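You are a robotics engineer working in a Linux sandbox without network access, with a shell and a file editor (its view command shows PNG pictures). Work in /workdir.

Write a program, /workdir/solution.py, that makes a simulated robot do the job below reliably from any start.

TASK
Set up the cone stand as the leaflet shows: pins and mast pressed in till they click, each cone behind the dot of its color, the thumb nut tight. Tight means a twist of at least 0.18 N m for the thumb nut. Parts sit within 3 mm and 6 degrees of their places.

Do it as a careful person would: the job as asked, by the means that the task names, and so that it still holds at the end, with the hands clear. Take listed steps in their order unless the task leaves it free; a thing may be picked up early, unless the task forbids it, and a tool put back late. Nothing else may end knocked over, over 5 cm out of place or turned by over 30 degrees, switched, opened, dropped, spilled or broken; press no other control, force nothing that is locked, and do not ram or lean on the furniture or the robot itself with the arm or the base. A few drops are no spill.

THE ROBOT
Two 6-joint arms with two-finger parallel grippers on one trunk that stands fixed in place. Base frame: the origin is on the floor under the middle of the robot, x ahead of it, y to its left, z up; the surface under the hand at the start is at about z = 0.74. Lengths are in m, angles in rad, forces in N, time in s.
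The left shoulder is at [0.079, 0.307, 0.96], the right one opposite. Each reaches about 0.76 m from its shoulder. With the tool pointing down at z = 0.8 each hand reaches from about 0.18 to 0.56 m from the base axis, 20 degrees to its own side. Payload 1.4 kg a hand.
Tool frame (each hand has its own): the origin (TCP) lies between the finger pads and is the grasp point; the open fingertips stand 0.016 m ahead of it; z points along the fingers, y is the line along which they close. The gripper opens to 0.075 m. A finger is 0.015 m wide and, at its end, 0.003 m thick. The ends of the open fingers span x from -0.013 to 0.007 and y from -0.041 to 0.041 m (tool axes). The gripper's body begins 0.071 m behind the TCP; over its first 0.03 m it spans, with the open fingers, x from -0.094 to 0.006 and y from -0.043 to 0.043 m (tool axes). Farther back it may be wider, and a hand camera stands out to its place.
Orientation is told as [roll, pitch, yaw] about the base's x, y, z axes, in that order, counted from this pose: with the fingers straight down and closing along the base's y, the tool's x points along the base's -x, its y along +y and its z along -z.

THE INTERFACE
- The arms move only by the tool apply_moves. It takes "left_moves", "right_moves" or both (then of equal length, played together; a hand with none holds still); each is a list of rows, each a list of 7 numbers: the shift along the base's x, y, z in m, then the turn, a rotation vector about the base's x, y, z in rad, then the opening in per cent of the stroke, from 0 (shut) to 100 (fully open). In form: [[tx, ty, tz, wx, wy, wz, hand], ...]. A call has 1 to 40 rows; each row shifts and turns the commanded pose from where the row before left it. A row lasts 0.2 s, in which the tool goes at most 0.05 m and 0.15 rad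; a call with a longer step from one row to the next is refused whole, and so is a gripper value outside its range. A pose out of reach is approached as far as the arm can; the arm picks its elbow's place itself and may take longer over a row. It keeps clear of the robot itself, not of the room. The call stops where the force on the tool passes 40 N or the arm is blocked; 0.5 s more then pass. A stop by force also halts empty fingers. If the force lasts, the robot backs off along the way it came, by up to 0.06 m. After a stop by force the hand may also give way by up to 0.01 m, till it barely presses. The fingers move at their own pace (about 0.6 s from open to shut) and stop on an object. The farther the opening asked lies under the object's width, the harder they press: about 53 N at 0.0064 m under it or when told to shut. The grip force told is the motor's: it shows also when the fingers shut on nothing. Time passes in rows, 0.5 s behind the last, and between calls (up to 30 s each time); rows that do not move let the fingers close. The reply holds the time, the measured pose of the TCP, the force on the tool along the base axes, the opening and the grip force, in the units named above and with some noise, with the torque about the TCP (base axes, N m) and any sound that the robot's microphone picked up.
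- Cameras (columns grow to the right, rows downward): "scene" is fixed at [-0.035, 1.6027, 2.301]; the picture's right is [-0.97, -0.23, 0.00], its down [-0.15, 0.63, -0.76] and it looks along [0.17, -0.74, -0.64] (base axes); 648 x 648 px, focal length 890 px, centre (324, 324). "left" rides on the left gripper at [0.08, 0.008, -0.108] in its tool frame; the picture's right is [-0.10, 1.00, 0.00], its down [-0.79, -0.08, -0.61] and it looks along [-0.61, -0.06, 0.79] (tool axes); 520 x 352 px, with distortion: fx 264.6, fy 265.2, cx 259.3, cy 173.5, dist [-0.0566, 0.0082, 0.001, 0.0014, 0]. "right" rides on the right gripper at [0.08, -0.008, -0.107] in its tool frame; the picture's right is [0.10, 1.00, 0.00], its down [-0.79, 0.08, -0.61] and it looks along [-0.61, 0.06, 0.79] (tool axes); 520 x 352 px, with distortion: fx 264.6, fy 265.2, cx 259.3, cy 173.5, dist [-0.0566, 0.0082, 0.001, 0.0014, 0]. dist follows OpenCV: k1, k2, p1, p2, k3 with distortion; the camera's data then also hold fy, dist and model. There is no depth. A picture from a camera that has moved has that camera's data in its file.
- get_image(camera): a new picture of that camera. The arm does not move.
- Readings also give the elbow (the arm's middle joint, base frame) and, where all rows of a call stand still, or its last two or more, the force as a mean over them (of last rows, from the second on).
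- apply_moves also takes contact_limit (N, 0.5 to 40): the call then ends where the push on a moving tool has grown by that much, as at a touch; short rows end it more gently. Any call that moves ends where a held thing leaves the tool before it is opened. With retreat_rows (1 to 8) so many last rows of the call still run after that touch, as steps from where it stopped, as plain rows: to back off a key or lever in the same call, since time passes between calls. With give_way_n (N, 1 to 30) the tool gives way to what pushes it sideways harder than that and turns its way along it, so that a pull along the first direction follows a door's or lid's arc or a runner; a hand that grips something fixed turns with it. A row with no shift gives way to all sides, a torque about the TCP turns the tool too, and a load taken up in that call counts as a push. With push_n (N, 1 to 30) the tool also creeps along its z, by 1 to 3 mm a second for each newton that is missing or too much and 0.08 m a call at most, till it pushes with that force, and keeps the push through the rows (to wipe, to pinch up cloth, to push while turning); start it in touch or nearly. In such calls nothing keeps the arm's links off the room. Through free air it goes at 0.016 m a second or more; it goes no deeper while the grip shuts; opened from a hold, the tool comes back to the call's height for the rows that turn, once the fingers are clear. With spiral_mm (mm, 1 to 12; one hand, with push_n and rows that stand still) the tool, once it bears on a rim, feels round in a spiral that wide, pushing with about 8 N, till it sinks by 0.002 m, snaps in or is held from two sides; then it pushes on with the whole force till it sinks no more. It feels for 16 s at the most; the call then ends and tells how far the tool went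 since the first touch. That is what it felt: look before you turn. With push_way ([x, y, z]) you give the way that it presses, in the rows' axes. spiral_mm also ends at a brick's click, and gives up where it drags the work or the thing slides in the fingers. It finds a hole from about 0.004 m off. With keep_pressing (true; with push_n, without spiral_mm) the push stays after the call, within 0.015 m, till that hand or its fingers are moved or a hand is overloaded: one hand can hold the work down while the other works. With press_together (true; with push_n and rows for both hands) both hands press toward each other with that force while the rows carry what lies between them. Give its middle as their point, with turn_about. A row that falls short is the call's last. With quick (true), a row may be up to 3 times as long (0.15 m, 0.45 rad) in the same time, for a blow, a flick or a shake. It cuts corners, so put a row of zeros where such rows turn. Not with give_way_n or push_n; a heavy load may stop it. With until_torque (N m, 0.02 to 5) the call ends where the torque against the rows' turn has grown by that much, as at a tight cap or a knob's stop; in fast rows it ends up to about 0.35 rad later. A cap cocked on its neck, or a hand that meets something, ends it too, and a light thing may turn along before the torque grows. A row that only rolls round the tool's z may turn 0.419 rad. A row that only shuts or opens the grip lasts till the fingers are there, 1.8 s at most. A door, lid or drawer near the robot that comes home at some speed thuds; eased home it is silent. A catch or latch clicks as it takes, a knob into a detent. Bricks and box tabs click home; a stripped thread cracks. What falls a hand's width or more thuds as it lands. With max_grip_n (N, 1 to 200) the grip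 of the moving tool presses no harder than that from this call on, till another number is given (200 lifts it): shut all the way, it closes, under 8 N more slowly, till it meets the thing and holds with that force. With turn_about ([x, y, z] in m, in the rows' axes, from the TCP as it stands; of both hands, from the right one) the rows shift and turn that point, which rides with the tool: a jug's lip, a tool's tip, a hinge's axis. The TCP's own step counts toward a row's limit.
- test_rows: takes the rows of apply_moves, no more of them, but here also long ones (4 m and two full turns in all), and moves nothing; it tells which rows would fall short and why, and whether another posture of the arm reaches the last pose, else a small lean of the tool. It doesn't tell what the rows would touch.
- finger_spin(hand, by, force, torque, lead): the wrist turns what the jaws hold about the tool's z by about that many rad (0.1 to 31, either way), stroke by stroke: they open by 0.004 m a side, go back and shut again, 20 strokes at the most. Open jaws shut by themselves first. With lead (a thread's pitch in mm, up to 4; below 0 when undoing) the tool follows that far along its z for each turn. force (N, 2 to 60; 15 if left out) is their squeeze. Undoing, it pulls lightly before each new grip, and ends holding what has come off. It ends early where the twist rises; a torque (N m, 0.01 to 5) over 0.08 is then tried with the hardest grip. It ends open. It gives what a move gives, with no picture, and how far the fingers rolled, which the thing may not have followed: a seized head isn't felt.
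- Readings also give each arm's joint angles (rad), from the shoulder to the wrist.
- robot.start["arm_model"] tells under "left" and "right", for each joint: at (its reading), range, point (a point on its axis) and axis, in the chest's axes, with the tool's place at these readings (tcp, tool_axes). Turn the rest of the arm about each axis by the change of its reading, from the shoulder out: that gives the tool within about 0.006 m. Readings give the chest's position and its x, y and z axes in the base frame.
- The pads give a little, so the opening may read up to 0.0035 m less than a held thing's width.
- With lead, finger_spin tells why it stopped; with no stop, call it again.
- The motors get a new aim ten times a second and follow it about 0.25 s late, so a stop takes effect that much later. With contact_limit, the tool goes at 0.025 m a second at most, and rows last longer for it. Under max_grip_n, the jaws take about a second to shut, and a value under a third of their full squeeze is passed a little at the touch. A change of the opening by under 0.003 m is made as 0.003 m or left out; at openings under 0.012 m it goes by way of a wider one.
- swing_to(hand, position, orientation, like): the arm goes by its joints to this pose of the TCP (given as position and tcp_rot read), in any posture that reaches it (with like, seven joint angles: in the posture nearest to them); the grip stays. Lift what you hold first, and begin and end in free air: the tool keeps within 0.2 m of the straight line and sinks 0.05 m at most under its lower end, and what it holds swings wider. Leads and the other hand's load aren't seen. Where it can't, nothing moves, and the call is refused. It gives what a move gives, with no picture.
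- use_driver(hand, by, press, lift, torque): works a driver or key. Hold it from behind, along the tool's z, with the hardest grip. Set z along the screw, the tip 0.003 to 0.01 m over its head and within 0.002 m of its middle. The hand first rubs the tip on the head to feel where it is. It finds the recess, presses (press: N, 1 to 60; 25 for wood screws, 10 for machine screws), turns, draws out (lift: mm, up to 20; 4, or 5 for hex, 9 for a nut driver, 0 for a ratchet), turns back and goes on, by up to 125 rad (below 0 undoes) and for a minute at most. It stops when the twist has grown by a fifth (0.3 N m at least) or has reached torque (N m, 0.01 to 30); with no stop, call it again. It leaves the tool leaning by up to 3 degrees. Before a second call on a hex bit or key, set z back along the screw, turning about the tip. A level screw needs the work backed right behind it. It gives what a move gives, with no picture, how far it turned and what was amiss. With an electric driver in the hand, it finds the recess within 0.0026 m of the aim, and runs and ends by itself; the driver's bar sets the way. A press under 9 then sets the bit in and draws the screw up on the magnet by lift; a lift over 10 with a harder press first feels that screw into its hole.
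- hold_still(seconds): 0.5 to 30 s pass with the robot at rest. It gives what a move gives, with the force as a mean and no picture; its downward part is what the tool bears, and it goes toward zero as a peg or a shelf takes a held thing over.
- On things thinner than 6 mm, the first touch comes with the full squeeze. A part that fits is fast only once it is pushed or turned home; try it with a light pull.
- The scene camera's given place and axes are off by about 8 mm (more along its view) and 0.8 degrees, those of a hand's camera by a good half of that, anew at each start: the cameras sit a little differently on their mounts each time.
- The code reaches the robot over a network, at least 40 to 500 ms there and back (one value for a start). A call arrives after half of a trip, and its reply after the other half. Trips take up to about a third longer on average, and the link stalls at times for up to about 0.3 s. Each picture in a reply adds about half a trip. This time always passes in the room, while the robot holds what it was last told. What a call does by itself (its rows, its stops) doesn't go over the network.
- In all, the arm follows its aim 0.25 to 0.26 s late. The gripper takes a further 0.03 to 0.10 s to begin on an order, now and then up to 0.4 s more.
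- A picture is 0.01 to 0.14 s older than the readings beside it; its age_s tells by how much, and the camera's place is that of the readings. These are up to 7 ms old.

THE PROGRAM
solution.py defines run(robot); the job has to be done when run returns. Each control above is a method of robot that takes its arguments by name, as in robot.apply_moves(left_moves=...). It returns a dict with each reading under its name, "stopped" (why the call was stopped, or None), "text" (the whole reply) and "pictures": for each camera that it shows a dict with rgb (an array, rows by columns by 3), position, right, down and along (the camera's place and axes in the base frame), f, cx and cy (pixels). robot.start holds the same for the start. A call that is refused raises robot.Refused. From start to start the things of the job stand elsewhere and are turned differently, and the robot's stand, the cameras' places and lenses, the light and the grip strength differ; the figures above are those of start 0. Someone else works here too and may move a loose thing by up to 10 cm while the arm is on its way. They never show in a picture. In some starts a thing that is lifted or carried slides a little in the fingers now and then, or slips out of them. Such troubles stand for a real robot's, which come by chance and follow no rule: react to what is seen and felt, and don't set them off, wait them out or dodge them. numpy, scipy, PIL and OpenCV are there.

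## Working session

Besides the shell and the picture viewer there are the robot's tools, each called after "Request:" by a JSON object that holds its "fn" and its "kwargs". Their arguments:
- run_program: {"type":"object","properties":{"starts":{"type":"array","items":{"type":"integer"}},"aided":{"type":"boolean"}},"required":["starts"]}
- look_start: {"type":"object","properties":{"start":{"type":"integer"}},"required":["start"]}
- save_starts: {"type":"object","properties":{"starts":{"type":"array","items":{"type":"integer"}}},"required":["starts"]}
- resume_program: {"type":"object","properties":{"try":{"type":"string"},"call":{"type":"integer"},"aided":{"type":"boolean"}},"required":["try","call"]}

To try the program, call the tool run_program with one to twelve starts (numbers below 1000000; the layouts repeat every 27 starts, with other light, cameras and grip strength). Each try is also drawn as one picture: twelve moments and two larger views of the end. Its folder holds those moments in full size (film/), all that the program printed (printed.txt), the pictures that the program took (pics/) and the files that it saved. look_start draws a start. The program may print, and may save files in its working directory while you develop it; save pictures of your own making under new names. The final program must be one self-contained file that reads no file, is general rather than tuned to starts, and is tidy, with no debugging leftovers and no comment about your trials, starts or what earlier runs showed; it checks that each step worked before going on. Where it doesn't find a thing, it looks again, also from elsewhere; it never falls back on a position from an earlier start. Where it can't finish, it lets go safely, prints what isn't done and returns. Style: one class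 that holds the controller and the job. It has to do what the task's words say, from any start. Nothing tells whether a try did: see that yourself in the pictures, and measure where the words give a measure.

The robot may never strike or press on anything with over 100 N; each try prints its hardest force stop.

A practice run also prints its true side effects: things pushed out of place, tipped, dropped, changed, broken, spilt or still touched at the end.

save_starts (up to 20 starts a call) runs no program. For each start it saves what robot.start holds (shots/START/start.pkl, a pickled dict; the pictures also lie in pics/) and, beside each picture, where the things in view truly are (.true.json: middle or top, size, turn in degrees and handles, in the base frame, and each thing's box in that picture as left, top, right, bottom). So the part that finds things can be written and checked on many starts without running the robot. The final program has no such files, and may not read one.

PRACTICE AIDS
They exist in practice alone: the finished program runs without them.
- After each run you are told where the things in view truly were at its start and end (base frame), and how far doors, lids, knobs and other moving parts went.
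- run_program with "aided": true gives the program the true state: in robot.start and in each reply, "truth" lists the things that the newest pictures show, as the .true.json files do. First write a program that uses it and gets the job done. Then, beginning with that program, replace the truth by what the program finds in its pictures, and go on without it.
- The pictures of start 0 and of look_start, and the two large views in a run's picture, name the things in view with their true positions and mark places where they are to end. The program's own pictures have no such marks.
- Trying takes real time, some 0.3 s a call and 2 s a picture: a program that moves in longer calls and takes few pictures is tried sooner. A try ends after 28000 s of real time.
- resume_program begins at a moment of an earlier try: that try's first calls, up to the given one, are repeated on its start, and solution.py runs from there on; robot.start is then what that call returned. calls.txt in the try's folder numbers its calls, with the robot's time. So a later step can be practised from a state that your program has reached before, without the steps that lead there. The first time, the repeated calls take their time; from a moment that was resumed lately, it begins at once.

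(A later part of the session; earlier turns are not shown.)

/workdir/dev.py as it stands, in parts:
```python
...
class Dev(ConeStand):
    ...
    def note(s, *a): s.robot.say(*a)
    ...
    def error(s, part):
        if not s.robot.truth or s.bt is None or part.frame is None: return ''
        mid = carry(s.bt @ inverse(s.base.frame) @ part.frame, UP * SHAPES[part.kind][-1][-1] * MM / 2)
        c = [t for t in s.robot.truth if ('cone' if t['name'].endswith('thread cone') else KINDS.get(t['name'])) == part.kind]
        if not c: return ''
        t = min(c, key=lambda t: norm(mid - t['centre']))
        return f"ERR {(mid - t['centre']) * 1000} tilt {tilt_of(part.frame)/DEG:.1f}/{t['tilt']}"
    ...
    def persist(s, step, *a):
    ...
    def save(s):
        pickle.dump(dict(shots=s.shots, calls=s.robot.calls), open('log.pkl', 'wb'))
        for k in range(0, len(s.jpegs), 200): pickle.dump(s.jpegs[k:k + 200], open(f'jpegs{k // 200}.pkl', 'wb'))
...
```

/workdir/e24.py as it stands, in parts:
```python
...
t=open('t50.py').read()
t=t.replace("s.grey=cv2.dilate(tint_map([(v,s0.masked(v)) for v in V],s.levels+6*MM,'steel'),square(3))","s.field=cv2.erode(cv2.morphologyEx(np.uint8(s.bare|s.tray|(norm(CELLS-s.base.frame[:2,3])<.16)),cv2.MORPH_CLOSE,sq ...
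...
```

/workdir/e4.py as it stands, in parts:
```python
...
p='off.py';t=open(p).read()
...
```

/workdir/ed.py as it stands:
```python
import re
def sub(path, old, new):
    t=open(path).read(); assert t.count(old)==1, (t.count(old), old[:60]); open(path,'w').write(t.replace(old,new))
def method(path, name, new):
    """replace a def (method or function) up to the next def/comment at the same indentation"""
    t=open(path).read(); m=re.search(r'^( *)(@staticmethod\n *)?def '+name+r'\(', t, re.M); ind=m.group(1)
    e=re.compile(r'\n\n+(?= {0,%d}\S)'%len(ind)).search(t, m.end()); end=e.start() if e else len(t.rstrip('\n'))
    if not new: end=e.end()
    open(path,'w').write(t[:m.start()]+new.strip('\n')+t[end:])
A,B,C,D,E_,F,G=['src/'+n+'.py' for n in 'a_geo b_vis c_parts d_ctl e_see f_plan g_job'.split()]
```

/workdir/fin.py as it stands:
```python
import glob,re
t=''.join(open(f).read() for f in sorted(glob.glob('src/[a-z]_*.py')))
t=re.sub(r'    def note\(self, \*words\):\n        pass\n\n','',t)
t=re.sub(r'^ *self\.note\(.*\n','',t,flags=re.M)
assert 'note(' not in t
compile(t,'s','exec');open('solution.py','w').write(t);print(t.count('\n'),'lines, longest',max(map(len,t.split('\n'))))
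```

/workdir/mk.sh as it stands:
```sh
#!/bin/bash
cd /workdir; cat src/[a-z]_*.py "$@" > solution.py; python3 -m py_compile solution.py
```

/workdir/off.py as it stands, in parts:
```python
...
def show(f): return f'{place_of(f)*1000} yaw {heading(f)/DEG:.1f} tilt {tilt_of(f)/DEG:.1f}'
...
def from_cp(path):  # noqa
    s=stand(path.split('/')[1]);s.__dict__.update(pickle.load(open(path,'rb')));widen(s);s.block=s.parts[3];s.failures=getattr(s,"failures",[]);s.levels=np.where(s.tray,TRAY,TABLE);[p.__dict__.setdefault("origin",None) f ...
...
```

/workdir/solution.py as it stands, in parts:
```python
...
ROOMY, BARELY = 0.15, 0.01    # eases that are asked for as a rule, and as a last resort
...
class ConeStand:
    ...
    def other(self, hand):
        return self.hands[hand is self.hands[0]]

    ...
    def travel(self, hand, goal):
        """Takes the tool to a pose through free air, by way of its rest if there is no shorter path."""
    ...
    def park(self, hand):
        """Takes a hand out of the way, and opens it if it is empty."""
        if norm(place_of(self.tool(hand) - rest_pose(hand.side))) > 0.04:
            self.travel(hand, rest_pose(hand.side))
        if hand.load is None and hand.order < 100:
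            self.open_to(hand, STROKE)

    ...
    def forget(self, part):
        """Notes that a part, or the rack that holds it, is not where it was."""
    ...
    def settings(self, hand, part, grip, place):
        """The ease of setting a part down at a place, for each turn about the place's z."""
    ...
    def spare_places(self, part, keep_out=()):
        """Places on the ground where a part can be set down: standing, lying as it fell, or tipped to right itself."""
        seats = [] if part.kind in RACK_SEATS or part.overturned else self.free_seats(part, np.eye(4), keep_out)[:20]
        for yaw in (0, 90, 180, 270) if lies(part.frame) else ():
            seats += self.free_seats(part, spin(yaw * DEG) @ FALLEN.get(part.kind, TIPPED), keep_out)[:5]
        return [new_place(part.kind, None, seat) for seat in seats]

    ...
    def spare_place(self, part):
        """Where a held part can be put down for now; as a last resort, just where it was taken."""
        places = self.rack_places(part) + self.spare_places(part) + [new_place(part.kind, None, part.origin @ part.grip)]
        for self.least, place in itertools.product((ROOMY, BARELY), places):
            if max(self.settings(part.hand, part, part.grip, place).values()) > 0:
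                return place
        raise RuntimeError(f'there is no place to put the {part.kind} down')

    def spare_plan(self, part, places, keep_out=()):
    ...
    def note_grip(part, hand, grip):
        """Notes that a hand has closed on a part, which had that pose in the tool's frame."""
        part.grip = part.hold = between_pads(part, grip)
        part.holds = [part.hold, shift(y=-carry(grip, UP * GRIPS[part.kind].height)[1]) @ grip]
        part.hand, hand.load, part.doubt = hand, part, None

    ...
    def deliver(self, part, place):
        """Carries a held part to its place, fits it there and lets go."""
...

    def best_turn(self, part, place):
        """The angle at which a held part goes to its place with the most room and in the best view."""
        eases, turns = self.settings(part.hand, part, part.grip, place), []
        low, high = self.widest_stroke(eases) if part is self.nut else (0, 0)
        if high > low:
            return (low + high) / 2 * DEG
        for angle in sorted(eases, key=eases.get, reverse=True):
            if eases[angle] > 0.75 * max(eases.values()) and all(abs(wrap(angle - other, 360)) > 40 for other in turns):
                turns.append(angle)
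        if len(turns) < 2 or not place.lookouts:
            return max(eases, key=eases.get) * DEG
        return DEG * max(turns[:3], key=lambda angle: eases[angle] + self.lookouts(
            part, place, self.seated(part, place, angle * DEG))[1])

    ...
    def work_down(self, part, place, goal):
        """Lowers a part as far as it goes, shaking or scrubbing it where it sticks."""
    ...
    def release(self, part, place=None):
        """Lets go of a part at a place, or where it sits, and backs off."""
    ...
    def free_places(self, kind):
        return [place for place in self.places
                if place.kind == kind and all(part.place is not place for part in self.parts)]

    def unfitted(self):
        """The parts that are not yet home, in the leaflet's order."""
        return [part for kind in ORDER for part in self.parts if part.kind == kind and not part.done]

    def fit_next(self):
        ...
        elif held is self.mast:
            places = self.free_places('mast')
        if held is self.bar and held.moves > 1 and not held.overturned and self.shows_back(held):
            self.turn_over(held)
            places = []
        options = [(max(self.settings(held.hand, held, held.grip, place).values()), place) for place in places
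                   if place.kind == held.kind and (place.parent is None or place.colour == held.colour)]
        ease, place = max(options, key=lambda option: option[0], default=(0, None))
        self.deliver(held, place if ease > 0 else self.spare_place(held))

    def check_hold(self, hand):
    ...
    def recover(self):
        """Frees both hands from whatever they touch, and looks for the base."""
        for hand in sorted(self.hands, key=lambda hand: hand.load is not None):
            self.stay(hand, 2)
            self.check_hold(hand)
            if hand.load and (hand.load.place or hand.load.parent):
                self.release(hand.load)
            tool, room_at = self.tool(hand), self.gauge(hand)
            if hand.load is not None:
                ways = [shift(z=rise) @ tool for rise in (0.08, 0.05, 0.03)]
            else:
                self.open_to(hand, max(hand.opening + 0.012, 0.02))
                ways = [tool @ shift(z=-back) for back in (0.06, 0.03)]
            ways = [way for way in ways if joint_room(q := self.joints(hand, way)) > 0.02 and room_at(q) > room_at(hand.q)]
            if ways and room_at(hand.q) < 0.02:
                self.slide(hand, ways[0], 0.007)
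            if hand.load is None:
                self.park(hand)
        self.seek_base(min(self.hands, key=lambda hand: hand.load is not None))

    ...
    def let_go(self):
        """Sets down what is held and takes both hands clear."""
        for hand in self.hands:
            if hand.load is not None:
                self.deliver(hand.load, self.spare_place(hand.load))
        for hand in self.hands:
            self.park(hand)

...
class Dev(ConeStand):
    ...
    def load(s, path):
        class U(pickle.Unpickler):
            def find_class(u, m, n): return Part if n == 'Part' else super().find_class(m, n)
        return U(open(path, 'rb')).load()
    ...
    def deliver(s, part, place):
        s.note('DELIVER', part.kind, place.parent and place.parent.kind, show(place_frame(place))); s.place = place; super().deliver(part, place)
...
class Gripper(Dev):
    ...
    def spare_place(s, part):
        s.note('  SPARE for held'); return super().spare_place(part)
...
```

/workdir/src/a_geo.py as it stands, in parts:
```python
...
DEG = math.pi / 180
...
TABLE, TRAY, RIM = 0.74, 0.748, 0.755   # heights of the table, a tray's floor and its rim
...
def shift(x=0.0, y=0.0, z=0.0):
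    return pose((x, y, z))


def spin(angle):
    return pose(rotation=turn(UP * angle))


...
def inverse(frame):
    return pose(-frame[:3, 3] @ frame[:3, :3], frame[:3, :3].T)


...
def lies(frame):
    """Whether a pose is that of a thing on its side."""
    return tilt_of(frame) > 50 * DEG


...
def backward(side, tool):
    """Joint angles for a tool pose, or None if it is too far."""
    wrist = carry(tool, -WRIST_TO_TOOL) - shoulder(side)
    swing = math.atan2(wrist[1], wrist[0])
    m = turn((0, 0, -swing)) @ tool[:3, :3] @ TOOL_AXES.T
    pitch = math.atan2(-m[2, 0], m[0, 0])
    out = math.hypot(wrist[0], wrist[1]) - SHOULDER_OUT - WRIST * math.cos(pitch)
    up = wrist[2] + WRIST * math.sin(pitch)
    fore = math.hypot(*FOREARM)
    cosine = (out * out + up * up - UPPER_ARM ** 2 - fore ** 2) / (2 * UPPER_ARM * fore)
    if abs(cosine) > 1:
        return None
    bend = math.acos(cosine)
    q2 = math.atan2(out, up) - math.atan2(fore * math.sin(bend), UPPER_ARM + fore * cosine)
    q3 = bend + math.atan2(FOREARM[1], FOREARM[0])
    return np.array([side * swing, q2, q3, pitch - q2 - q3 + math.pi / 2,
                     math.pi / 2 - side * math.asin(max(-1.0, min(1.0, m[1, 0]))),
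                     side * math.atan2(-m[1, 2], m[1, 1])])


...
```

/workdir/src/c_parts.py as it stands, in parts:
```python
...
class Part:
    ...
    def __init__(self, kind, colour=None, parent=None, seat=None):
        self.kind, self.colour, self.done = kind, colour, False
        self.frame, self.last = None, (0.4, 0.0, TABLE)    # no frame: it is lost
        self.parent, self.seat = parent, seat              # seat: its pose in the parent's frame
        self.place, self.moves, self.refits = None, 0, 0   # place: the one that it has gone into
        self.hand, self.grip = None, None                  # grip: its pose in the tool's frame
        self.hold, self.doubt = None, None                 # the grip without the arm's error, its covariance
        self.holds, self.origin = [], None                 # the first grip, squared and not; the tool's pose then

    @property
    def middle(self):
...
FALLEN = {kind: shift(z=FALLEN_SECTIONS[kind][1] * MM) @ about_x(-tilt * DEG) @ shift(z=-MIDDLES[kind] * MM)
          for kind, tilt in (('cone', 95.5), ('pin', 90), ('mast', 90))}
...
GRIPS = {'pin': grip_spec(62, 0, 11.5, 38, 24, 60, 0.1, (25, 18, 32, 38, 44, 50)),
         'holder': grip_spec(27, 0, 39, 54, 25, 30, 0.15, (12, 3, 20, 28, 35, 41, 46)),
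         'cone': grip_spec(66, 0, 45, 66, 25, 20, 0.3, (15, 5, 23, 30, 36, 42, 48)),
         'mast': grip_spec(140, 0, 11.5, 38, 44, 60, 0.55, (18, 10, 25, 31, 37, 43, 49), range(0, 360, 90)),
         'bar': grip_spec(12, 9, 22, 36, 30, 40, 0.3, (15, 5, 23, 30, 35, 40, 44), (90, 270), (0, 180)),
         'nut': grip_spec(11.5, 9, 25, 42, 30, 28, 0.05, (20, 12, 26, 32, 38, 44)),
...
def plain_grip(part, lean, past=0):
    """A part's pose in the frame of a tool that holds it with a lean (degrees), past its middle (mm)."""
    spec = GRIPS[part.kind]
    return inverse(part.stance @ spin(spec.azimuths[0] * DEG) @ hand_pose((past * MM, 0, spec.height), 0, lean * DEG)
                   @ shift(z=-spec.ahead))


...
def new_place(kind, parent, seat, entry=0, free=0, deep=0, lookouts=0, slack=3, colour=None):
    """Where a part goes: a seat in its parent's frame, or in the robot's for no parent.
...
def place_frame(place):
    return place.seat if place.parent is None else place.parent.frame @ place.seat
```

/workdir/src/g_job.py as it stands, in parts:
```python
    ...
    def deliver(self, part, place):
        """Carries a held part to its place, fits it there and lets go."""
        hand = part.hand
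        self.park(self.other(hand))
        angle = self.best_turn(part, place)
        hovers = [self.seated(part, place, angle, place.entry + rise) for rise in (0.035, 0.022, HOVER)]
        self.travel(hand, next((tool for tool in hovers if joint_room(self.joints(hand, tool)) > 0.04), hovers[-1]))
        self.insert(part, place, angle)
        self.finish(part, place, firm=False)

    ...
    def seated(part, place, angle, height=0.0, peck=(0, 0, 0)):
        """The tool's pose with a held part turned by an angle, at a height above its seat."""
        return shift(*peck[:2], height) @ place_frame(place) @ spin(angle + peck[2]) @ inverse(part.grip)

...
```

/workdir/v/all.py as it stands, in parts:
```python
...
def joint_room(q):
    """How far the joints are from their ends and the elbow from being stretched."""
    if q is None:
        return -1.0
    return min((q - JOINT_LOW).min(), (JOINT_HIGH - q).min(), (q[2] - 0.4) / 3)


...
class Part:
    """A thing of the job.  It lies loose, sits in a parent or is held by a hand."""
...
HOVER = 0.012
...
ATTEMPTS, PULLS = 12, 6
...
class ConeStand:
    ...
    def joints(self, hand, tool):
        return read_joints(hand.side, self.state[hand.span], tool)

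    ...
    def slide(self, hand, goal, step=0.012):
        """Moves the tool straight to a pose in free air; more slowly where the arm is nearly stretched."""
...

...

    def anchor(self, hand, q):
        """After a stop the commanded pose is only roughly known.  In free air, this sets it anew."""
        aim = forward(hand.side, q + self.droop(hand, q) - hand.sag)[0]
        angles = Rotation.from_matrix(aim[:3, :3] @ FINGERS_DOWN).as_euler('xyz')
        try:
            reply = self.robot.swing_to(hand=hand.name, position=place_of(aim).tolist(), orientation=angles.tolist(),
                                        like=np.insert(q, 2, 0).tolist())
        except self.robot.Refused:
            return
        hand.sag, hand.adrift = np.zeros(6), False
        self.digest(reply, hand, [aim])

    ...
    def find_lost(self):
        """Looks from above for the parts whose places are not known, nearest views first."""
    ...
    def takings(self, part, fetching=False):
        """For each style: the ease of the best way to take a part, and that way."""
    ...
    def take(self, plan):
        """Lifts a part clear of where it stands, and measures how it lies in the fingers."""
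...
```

Request:
{"fn": "resume_program", "kwargs": {"try": "runs/047_start291", "call": 667, "aided": true}}

```text
start 291: the program ran to its end; ended at 1272 s after 52 calls; force stops 0; side effects: none; picture: runs/049_start291/film.png
truly, at the start (base frame, m): cone stand base middle [0.502, 0.076, 0.762], turned -85.0 degrees; cone holder middle [0.34, 0.176, 0.755], turned -177.0 degrees; yellow thread cone middle [0.557, -0.328, 0.791], turned -93.0 degrees; cone holder middle [0.601, 0.607, 0.755], turned 99.0 degrees; green thread cone middle [0.474, -0.179, 0.791], turned -93.0 degrees; cone holder middle [0.367, -0.023, 0.755], turned -102.0 degrees; red thread cone middle [0.458, -0.313, 0.791], turned -93.0 degrees; cone holder middle [0.598, 0.507, 0.763], turned 43.0 degrees; blue thread cone middle [0.575, -0.147, 0.791], turned -39.0 degrees; thread guide bar middle [0.416, -0.237, 0.756], turned -179.0 degrees; spool pin middle [0.486, 0.475, 0.793], turned -90.0 degrees; spool pin middle [0.486, 0.415, 0.793], turned -90.0 degrees; spool pin middle [0.486, 0.355, 0.793], turned -90.0 degrees; spool pin middle [0.486, 0.295, 0.793], turned -90.0 degrees; square mast middle [0.566, 0.415, 0.843], turned -90.0 degrees; thumb nut middle [0.561, 0.315, 0.755], turned -90.0 degrees
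truly, at the end (base frame, m): cone stand base middle [0.406, 0.077, 0.762], turned -85.0 degrees; cone holder middle [0.4, -0.032, 0.776], turned 169.0 degrees; yellow thread cone middle [0.381, 0.183, 0.807], turned -49.0 degrees; cone holder middle [0.381, 0.184, 0.776], turned 41.0 degrees; green thread cone middle [0.388, 0.111, 0.807], turned -49.0 degrees; cone holder middle [0.394, 0.039, 0.776], turned -104.0 degrees; red thread cone middle [0.395, 0.038, 0.807], turned -13.0 degrees; cone holder middle [0.387, 0.112, 0.776], turned 40.0 degrees; blue thread cone middle [0.4, -0.03, 0.807], turned 129.0 degrees; thread guide bar middle [0.416, -0.237, 0.756], turned -179.0 degrees; spool pin middle [0.393, 0.04, 0.79], turned -151.0 degrees; spool pin middle [0.4, -0.032, 0.79], turned -130.0 degrees; square mast middle [0.566, 0.415, 0.843], turned -90.0 degrees; thumb nut middle [0.561, 0.315, 0.755], turned -90.0 degrees; cone stand thread parts board middle [0.476, -0.254, 0.744], turned -93.0 degrees; leaflet middle [0.768, 0.034, 0.873], turned -81.0 degrees
```

```bash
cd /workdir && cut -c1-220 runs/049_start291/log.txt
```

```text
[667 t0] recover
[678 t1184] checkpoint 13_cone call 678 cpu 2
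[678 t1184] checkpoint 14_cone call 678 cpu 2
[684 t1199]   fit find_lost cone 0.32 d [-1.4  0.6 -0.8] z 763.7 tilt 0.4
[684 t1199]   fit find_lost cone 0.35 d [ 3.5 -2.5  2.4] z 742.4 tilt 0.8
[684 t1199]   fit find_lost cone 0.24 d [ 4.3  5.9 -3. ] z 737.0 tilt 0.4
[684 t1199]   fit find_lost cone 0.88 d [-2.3  3.2  6.1] z 774.1 tilt 99.2
[684 t1199]   fit find_lost cone 0.44 d [ -2.7 -11.   -3. ] z 765.0 tilt 95.2
[690 t1214]   inspect cone [([0.9, 0.86, 0.88], 153), ([0.29, 0.41, 0.39], -115)]
[690 t1214] GRASP cone blue left az 255 lean -50 follow 1 roll 0 past 0 ease 0.20 [293.4 -81.8 772.5] yaw -2.4 tilt 97.0
[693 t1230]   fit sight cone 0.97 d [ 2.2 -4.7  0.3] z 772.8 tilt 97.3
[695 t1232]   fit sight cone 0.75 d [-1.4 -2.  -0.3] z 772.5 tilt 96.0
[697 t1233]   fit check_surroundings cone 0.74 d [-0.6 -0.3  0.5] z 773.0 tilt 97.6
[697 t1233]   fit sight cone 0.74 d [-0.  -0.3  0. ] z 773.0 tilt 97.7
[699 t1237]   shut 45.2
[701 t1239]    wide [0.51] [0.45] [ -0.2  -2.  -16.2  -5.5   1.5   0.3]
[701 t1239] measure cone [0.51] marks 54/162 grip [-1.4 -0.4 -0.1  0.8 -0.6 -0.8]
[701 t1239]       grip lean -49.3 side -0.3 [-2.1 -1.6 -0.5] ERR [-0.6 -6.5  2.8] tilt 96.6/96
[701 t1239]       hold lean -50.2 side 0.0 [-0.9  0.   0.9] ERR [-0.6 -6.5  2.8] tilt 96.6/96
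[701 t1239] DELIVER cone base [398.1 -32.5 764.5] yaw 4.6 tilt 0.0
[702 t1249]   lookouts [array([  42.1, -286.9,  135. ])] 1.08
[705 t1255]    wide [0.57, 0.47] [0.84, 1.0] [ 0.5  1.1 -0.4  3.6 -2.2  0. ]
[705 t1255] measure cone [0.84, 1.0] marks 402/479 grip [ 1.3 -2.  -2.8  0.9 -0.8  0.8]
[705 t1255]     at [-3.2 -0.9 98.5] ERR [-0.3  1.4 -2. ] tilt 1.0/1
[705 t1255]       grip lean -48.2 side -0.9 [-6.  -0.5 -0.7] ERR [-0.3  1.4 -2. ] tilt 1.0/1
[705 t1255]       hold lean -48.7 side -1.1 [-3.7 -0.5 -2. ] ERR [-0.3  1.4 -2. ] tilt 1.0/1
[706 t1259]     stroke [-0.2  0.7 -0.8 -0.2 -0.2  0.1] sag [ 0.6 -3.  -4.2  0.7  2.9  2.2] lag [ 4.7 12.6  8.9  9.4 10.8  7.8]
[708 t1259]    wide [0.77, 1.0] [0.77, 1.0] [-0.   0.  -0.1 -0.   0.   0.1]
[708 t1259] measure cone [0.77, 1.0] marks 389/463 grip [ 0.8 -1.4  1.  -0.1 -0.  -0.1]
[708 t1259]     at [-1.  -1.4 68.9] ERR [-0.4  0.8 -2.6] tilt 0.3/0
[708 t1259]       grip lean -48.3 side -0.9 [-6.   0.6 -2.3] ERR [-0.4  0.8 -2.6] tilt 0.3/0
[708 t1259]       hold lean -48.8 side -1.1 [-3.6 -0.4 -2.1] ERR [-0.4  0.8 -2.6] tilt 0.3/0
[709 t1262]   press 0 w0.0 aim 60.9 at [ 0.6  0.3 60.9] rot [-0.   0.1  0. ] F [-0.6 -2.9 -0.3]
[710 t1264]   press 0 w0.0 aim 35.9 at [-2.1 -0.1 37.2] rot [-0.1 -0.2  0.3] F [0.3 1.4 3.1]
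[711 t1266]   press 0 w0.0 aim 12.2 at [ 0.6  1.3 12.3] rot [ 0.  -0.3  0.5] F [-1.6 -1.7  0.3]
[712 t1267]   press 0 w0.0 aim -3.0 at [-2.  -0.8 -3.1] rot [-0.1  0.  -0.1] F [-2.2  6.4  2.8]
[714 t1267] measure cone [0.84, 0.97] marks 331/403 grip [-0.3  2.7  1.1 -0.2  0.   1.3]
[714 t1267]     at [ 0.8  1.3 -2.2] ERR [-0.7  0.4 -1.7] tilt 0.3/0
[714 t1267]       grip lean -48.5 side -0.9 [-3.3 -0.4 -0.9] ERR [-0.7  0.4 -1.7] tilt 0.3/0
[714 t1267]       hold lean -49.1 side -1.1 [-2.9 -0.4 -2.9] ERR [-0.7  0.4 -1.7] tilt 0.3/0
[719 t1272] confirm cone [0.91, 0.74] [-0.1  1.1 -1.7 -0.9  1.2 -0.1]
[719 t1272]   placed True ERR [-0.5 -2.   0.5] tilt 0.0/0
[719 t1272] checkpoint 15_mast call 719 cpu 22
```

```bash
cd /workdir && cp old/solution_047.py solution.py && cat > e40.py <<'EOF'
from ed import *
sub(C, """        self.holds, self.origin = [], None                 # the first grip, squared and not; the tool's pose then
""", """        self.holds, self.origin = [], None                 # the first grip, squared and not; the tool's pose then
        self.setbacks = 0                                  # steps that have failed with this grip
""")
sub(F, """        for yaw in (0, 90, 180, 270) if lies(part.frame) else ():
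""", """        for yaw in (0, 90, 180, 270) if lies(part.frame) or part.hand and lies(part.origin @ part.grip) else ():
""")
sub(F, '''"""Where a held part can be put down for now; as a last resort, just where it was taken."""''',
       '''"""Where a held part can be put down for now, or None."""''')
sub(F, """        raise RuntimeError(f'there is no place to put the {part.kind} down')
""", """        return None
""")
sub(G, "part.hand, hand.load, part.doubt = hand, part, None", "part.hand, hand.load, part.doubt, part.setbacks = hand, part, None, 0")
sub(G, """    def best_turn(self, part, place):
""", '''    def put_down(self, part):
        """Sets a held part aside, to be taken another way; as a last resort by feel, just where it was taken."""
        hand, place = part.hand, self.spare_place(part) if part.setbacks < 6 else None
        self.failures.append((hand, part.origin))
        if place is not None:
            self.deliver(part, place)
            return
        place = new_place(part.kind, None, part.origin @ part.grip)
        self.park(self.other(hand))
        self.travel(hand, shift(z=GRIPS[part.kind].lift) @ part.origin)
        self.work_down(part, place, part.origin)
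        self.release(part, place)
        self.forget(part)

    def best_turn(self, part, place):
''')
sub(G, """        self.deliver(held, place if ease > 0 else self.spare_place(held))
""", """        if ease > 0 and held.setbacks < 4:
            self.deliver(held, place)
        else:
            self.put_down(held)
""")
sub(G, """            if hand.load is not None:
                ways = [shift(z=rise)""", """            if hand.load is not None:
                hand.load.setbacks += 1
                ways = [shift(z=rise)""")
sub(G, "self.deliver(hand.load, self.spare_place(hand.load))", "self.put_down(hand.load)")
EOF
python3 e40.py && grep -n "def lies" -A3 src/a_geo.py src/c_parts.py; grep -n "spare_place(" src/*.py; grep -E "checkpoint" runs/048_start291/log.txt | head -3
cat > t85.py <<'EOF'
from off import *
import importlib
s=from_cp('runs/049_start291/cp_14_cone.pkl');cone=s.unfitted()[0];h=s.hands[1]
lying=shift(0.305,-0.05,TABLE)@FALLEN['cone']
place=[p for p in s.free_places('cone') if p.colour=='blue'][0]
for lean in (50,56,60,66,72,80):
    cone.hand,h.load,cone.grip=h,cone,plain_grip(cone,lean) if cone.frame is not None else None
    cone.frame=place_frame(place)@shift(z=.1);cone.grip=plain_grip(cone,lean)
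    tools=[lying@spin(a*DEG)@inverse(cone.grip) for a in range(0,360,5)];cone.origin=min(tools,key=lambda t:abs(t[2,1]-.36)+t[2,2])
    s.least=ROOMY;e=max(s.settings(h,cone,cone.grip,place).values());p=s.spare_place(cone)
    print(lean,'pin ease %.2f'%e,p and show(p.seat),s.least)
EOF
python3 t85.py
```

```text
src/a_geo.py:95:def lies(frame):
src/a_geo.py-96-    """Whether a pose is that of a thing on its side."""
src/a_geo.py-97-    return tilt_of(frame) > 50 * DEG
src/a_geo.py-98-
src/f_plan.py:190:    def spare_place(self, part):
src/g_job.py:137:        hand, place = part.hand, self.spare_place(part) if part.setbacks < 6 else None
[65 t121] checkpoint 01_pin call 65 cpu 19
[175 t296] checkpoint 02_pin call 175 cpu 44
[208 t355] checkpoint 03_pin call 208 cpu 59
50 pin ease 0.94 [ 388. -160.  748.] yaw 0.0 tilt 0.0 0.15
56 pin ease 0.93 [ 388. -160.  748.] yaw 0.0 tilt 0.0 0.15
60 pin ease 0.93 [ 388. -160.  748.] yaw 0.0 tilt 0.0 0.15
66 pin ease 0.92 [ 388. -160.  748.] yaw 0.0 tilt 0.0 0.15
72 pin ease 0.88 [ 388. -160.  748.] yaw 0.0 tilt 0.0 0.15
80 pin ease 0.00 [304.  -81.8 768. ] yaw 0.0 tilt 95.5 0.15
```

```bash
cd /workdir
cat > x15.py <<'EOF'

RESUME = ['/workdir/runs/048_start291/cp_01_pin.pkl']; MAX_TROUBLES = 5; LIMIT = 900; ATTEMPTS = 3
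def run(robot):
    s = Dev(robot)
    try:
        s.troubles = []
        for kind in ('cone', 'bar', 'holder', 'nut', 'pin', 'mast'):
            def step():
                s.find_lost(); s.least = ROOMY
                part = next((h.load for h in s.hands if h.load), None)
                if part is None:
                    parts = [p for p in s.parts if p.kind == kind]
                    plans = [Record(part=p, hand=s.hands[st[0] == 'right'], way=w, ease=e) for p in parts[:2] for st, (e, w) in s.takings(p).items()]
                    plan = max(plans, key=lambda p: p.ease); part = plan.part; s.take(plan); s.park(part.hand)
                part.setbacks = 6; s.place = new_place(kind, None, part.origin @ part.grip)
                s.put_down(part); s.find_lost(); print(kind, part.parent and part.parent.kind, s.error(part))
            s.persist(step)
        s.persist(s.let_go)
    except Stop: pass
    except Exception as e: print('CRASH', repr(e)); s.note('CRASH', traceback.format_exc())
    finally: s.save()
EOF
./mk.sh dev.py x15.py
```

```text
(no output)
```

Request:
{"fn": "resume_program", "kwargs": {"try": "runs/048_start291", "call": 65, "aided": true}}

```text
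start 291: the program ran to its end; ended at 215 s after 49 calls; force stops 0; side effects: cs bar is still touched; picture: runs/050_start291/film.png
truly, at the start (base frame, m): cone stand base middle [0.502, 0.076, 0.762], turned -85.0 degrees; cone holder middle [0.34, 0.176, 0.755], turned -177.0 degrees; yellow thread cone middle [0.557, -0.328, 0.791], turned -93.0 degrees; cone holder middle [0.601, 0.607, 0.755], turned 99.0 degrees; green thread cone middle [0.474, -0.179, 0.791], turned -93.0 degrees; cone holder middle [0.367, -0.023, 0.755], turned -102.0 degrees; red thread cone middle [0.458, -0.313, 0.791], turned -93.0 degrees; cone holder middle [0.598, 0.507, 0.763], turned 43.0 degrees; blue thread cone middle [0.575, -0.147, 0.791], turned -39.0 degrees; thread guide bar middle [0.416, -0.237, 0.756], turned -179.0 degrees; spool pin middle [0.486, 0.475, 0.793], turned -90.0 degrees; spool pin middle [0.486, 0.415, 0.793], turned -90.0 degrees; spool pin middle [0.486, 0.355, 0.793], turned -90.0 degrees; spool pin middle [0.486, 0.295, 0.793], turned -90.0 degrees; square mast middle [0.566, 0.415, 0.843], turned -90.0 degrees; thumb nut middle [0.561, 0.315, 0.755], turned -90.0 degrees
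truly, at the end (base frame, m): cone stand base middle [0.502, 0.076, 0.762], turned -85.0 degrees; cone holder middle [0.34, 0.176, 0.755], turned -177.0 degrees; yellow thread cone middle [0.557, -0.328, 0.791], turned -93.0 degrees; cone holder middle [0.601, 0.607, 0.755], turned 99.0 degrees; green thread cone middle [0.477, -0.176, 0.791], turned -93.0 degrees; cone holder middle [0.367, -0.023, 0.755], turned -102.0 degrees; red thread cone middle [0.458, -0.313, 0.791], turned -93.0 degrees; cone holder middle [0.598, 0.507, 0.763], turned 43.0 degrees; blue thread cone middle [0.575, -0.147, 0.791], turned -39.0 degrees; thread guide bar middle [0.247, -0.459, 1.019], turned 146.0 degrees; spool pin middle [0.486, 0.475, 0.793], turned -90.0 degrees; spool pin middle [0.486, 0.415, 0.793], turned -90.0 degrees; spool pin middle [0.486, 0.355, 0.793], turned -90.0 degrees; spool pin middle [0.486, 0.295, 0.793], turned -90.0 degrees; square mast middle [0.566, 0.415, 0.843], turned -90.0 degrees; thumb nut middle [0.561, 0.315, 0.755], turned -90.0 degrees
cone None ERR [-1.  -2.2  1.9] tilt 0.5/0
Trouble: no clear path for the right arm.
Trouble: no clear path for the right arm.
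Trouble: no clear path for the right arm.
CRASH RuntimeError('a step keeps failing')
```

```bash
cd /workdir && python3 fin.py; grep -E "GRASP|press|TROUBLE|>>|CRASH" runs/050_start291/log.txt | cut -c1-170
```

```text
2699 lines, longest 132
[65 t0] GRASP cone green right az 105 lean 48 follow 1 roll 0 past 0 ease 1.00 [ 469.5 -179.3  747.4] yaw -89.9 tilt 0.7
[79 t154]   press 0 w0.0 aim 14.1 at [-0.1  1.8 14.2] rot [ 0.1 -0.1  1. ] F [-0.8 -0.6 -1.2]
[80 t155]   press 0 w0.0 aim 6.2 at [ 1.2 -1.7  5.7] rot [ 0.2 -0.3  0.1] F [-0.8 -0.6 -1.1]
[81 t157]   press 0 w0.0 aim -2.3 at [2.8 2.2 0.1] rot [0.4 0.1 0.3] F [-0.3 -1.3  2.6]
[88 t165] GRASP bar  right az 90 lean 35 follow 1 roll 0 past 0 ease 0.98 [ 412.8 -239.1  743.1] yaw -89.1 tilt 6.3
[100 t181] TROUBLE RuntimeError('no clear path for the right arm') ['step:2851', 'park:1343', 'travel:1320']
[108 t201] TROUBLE RuntimeError('no clear path for the right arm') ['step:2853', 'put_down:2285', 'travel:1320']
[114 t214] TROUBLE RuntimeError('no clear path for the right arm') ['step:2853', 'put_down:2285', 'travel:1320']
[114 t214] CRASH Traceback (most recent call last):
```

```bash
cd /workdir && cat > e41.py <<'EOF'
from ed import *
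sub(G, """        hovers = [self.seated(part, place, angle, place.entry + rise) for rise in (0.035, 0.022, HOVER)]
        self.travel(hand, next((tool for tool in hovers if joint_room(self.joints(hand, tool)) > 0.04), hovers[-1]))
""", """        self.travel_above(hand, self.seated(part, place, angle, place.entry), (0.035, 0.022, HOVER))
""")
sub(G, """        self.travel(hand, shift(z=GRIPS[part.kind].lift) @ part.origin)
""", """        self.travel_above(hand, part.origin, (0.12, 0.08, 0.05))
        self.slide(hand, shift(z=GRIPS[part.kind].lift) @ part.origin)
""")
sub(D, """    def anchor(self, hand, q):
""", '''    def travel_above(self, hand, goal, rises):
        """Takes the tool over a pose, to the first of some heights that is well within reach."""
        tools = [shift(z=rise) @ goal for rise in rises]
        self.travel(hand, next((tool for tool in tools if joint_room(self.joints(hand, tool)) > 0.04), tools[-1]))

    def anchor(self, hand, q):
''')
EOF
python3 e41.py && sed -i "s/s.take(plan); s.park(part.hand)/s.take(plan); s.slide(part.hand, shift(z=0.08) @ s.tool(part.hand)); s.park(part.hand)/; s/('cone', 'bar', 'holder'/('bar', 'holder'/" x15.py && grep -n "def seated" -A4 src/g_job.py && ./mk.sh dev.py x15.py
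```

```text
178:    def seated(part, place, angle, height=0.0, peck=(0, 0, 0)):
179-        """The tool's pose with a held part turned by an angle, at a height above its seat."""
180-        return shift(*peck[:2], height) @ place_frame(place) @ spin(angle + peck[2]) @ inverse(part.grip)
181-
182-    def height(self, part, place):
```

Request:
{"fn": "resume_program", "kwargs": {"try": "runs/048_start291", "call": 65, "aided": true}}

```text
start 291: the program ran to its end; ended at 462 s after 173 calls; force stops 0; side effects: none; picture: runs/051_start291/film.png
truly, at the start (base frame, m): cone stand base middle [0.502, 0.076, 0.762], turned -85.0 degrees; cone holder middle [0.34, 0.176, 0.755], turned -177.0 degrees; yellow thread cone middle [0.557, -0.328, 0.791], turned -93.0 degrees; cone holder middle [0.601, 0.607, 0.755], turned 99.0 degrees; green thread cone middle [0.474, -0.179, 0.791], turned -93.0 degrees; cone holder middle [0.367, -0.023, 0.755], turned -102.0 degrees; red thread cone middle [0.458, -0.313, 0.791], turned -93.0 degrees; cone holder middle [0.598, 0.507, 0.763], turned 43.0 degrees; blue thread cone middle [0.575, -0.147, 0.791], turned -39.0 degrees; thread guide bar middle [0.416, -0.237, 0.756], turned -179.0 degrees; spool pin middle [0.486, 0.475, 0.793], turned -90.0 degrees; spool pin middle [0.486, 0.415, 0.793], turned -90.0 degrees; spool pin middle [0.486, 0.355, 0.793], turned -90.0 degrees; spool pin middle [0.486, 0.295, 0.793], turned -90.0 degrees; square mast middle [0.566, 0.415, 0.843], turned -90.0 degrees; thumb nut middle [0.561, 0.315, 0.755], turned -90.0 degrees
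truly, at the end (base frame, m): cone stand base middle [0.502, 0.076, 0.762], turned -85.0 degrees; cone holder middle [0.34, 0.176, 0.755], turned -177.0 degrees; yellow thread cone middle [0.557, -0.328, 0.791], turned -93.0 degrees; cone holder middle [0.601, 0.607, 0.755], turned 99.0 degrees; green thread cone middle [0.384, -0.159, 0.791], turned -92.0 degrees; cone holder middle [0.369, -0.021, 0.755], turned -103.0 degrees; red thread cone middle [0.458, -0.313, 0.791], turned -93.0 degrees; cone holder middle [0.598, 0.507, 0.763], turned 43.0 degrees; blue thread cone middle [0.575, -0.147, 0.791], turned -39.0 degrees; thread guide bar middle [0.42, -0.236, 0.756], turned -179.0 degrees; spool pin middle [0.486, 0.475, 0.793], turned -90.0 degrees; spool pin middle [0.468, 0.415, 0.796], turned -139.0 degrees; spool pin middle [0.486, 0.355, 0.793], turned -90.0 degrees; spool pin middle [0.486, 0.295, 0.793], turned -90.0 degrees; square mast middle [0.566, 0.416, 0.843], turned -90.0 degrees; thumb nut middle [0.563, 0.316, 0.755], turned -91.0 degrees
bar None ERR [1.5 0.  0.8] tilt 0.3/0
holder None ERR [ 0.2 -0.9 -0.2] tilt 0.5/0
nut None ERR [-2.3  1.   0.5] tilt 0.9/0
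pin None ERR [ 388.1 -540.4  -45.6] tilt 89.1/0
mast rack ERR [-4.1  0.3 -2.8] tilt 0.8/0
```

```bash
cd /workdir && python3 fin.py; grep -E "GRASP|press|TROUBLE|>>|CRASH" runs/051_start291/log.txt | cut -c1-170
```

```text
2704 lines, longest 132
[65 t0] GRASP bar  right az 90 lean 35 follow 1 roll 0 past 0 ease 0.98 [ 412.8 -239.1  743.1] yaw -89.1 tilt 6.3
[82 t153]   press 0 w0.0 aim 20.8 at [-0.2  0.9 20.9] rot [-0.1  0.2  0.2] F [0.7 1.  2.3]
[83 t154]   press 0 w0.0 aim 12.9 at [-0.8 -0.9 13.7] rot [ 0.2  0.  -0. ] F [-0.1  1.2  1.3]
[84 t155]   press 0 w0.0 aim 5.7 at [-1.2  0.4  5.7] rot [-0.2 -0.3 -0.1] F [-3.7 -1.5  0.8]
[85 t156]   press 0 w0.0 aim -2.3 at [1.  0.8 0.1] rot [0.5 0.3 0. ] F [2.  0.8 2.3]
[100 t188] GRASP holder  left az 45 lean 3 follow 1 roll 0 past 0 ease 1.00 [362.5 -23.8 741.7] yaw -89.9 tilt 0.5
[115 t246]   press 0 w0.0 aim 17.7 at [-1.7  2.  15.8] rot [-0.5  0.4 -0.4] F [-2.1  1.4  2.5]
[116 t248]   press 0 w0.0 aim 7.8 at [-0.2  0.3  7.2] rot [-0.2  0.2 -0.1] F [-0.9  0.3  1.4]
[117 t249]   press 0 w0.0 aim -0.8 at [0.  0.1 0.4] rot [-0.1  0.1 -0.1] F [-0.4  0.2  3.7]
[126 t266] GRASP nut  left az 90 lean 32 follow 1 roll 0 past 0 ease 1.00 [562.3 313.7 744.4] yaw -90.1 tilt 0.5
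[143 t299]   press 0 w0.0 aim 23.2 at [-0.5  0.1 23.4] rot [ 0.  -0.1 -0.2] F [-2.2 -0.2  1.7]
[144 t300]   press 0 w0.0 aim 15.4 at [-3.1 -0.4 14.4] rot [-0.6 -0.2  0.1] F [-2.4  0.3  1.1]
[145 t301]   press 0 w0.0 aim 6.4 at [-1.4  0.1  6.8] rot [-0.1  0.2 -0.4] F [-0.9  0.7  1.6]
[146 t303]   press 0 w0.0 aim -1.2 at [2.1 0.4 1.6] rot [0.5 0.1 0.1] F [-3.6  1.2  1.9]
[147 t304]   press 0 w0.0 aim -3.0 at [ 1.4 -0.1 -0.5] rot [ 0.4 -0.  -0. ] F [-0.8  0.   3.2]
[154 t314] GRASP pin  left az 15 lean 50 follow 1 roll 0 past 0 ease 1.00 [484.9 413.6 748.5] yaw -0.4 tilt 0.6
[170 t339]   press 0 w0.0 aim 15.1 at [ 0.4  1.2 15.8] rot [ 0.2 -0.1  0.2] F [0.3 1.4 2.7]
[171 t340]   press 0 w0.0 aim 7.8 at [ 2.6 -0.8 11.4] rot [ 0.  -0.8 -0.1] F [-1.2  1.6  3.8]
[172 t342]   press 2 w0.8 aim 3.4 at [ 2.3  1.7 11.3] rot [ 0.3 -0.8  0.2] F [-2.2 -0.3  6.6]
[204 t411] GRASP mast  left az 0 lean 31 follow 1 roll 0 past 0 ease 0.98 [565.5 415.4 746.3] yaw -0.0 tilt 0.7
[227 t447]   press 0 w0.0 aim 31.0 at [ 0.2 -0.2 30.1] rot [-0.   0.  -0.2] F [7.2 1.5 0.2]
[228 t448]   press 0 w0.0 aim 22.1 at [ 0.7 -0.8 29.8] rot [ 0.2 -0.4  0. ] F [9.7 3.  7.3]
[229 t450]   press 2 w0.8 aim 21.8 at [ 0.4 -0.5 28.9] rot [-0.  -0.4 -0.1] F [-4.  -2.3  5.1]
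```

```bash
cd /workdir && python3 fin.py && cp solution.py old/solution_052.py && rm -rf old/src_052 && cp -r src old/src_052 && grep -c "note(" solution.py; grep -nE "open\(|pickle|truth|import " solution.py
ls runs | grep -E "start(49[0-9]|50[0-9])$"
```

```text
2704 lines, longest 132
0
7:import copy
8:import functools
9:import itertools
10:import math
11:import re
12:from types import SimpleNamespace as Record
14:import cv2
15:import numpy as np
16:from scipy.linalg import block_diag
17:from scipy.ndimage import distance_transform_edt
18:from scipy.spatial.transform import Rotation
```

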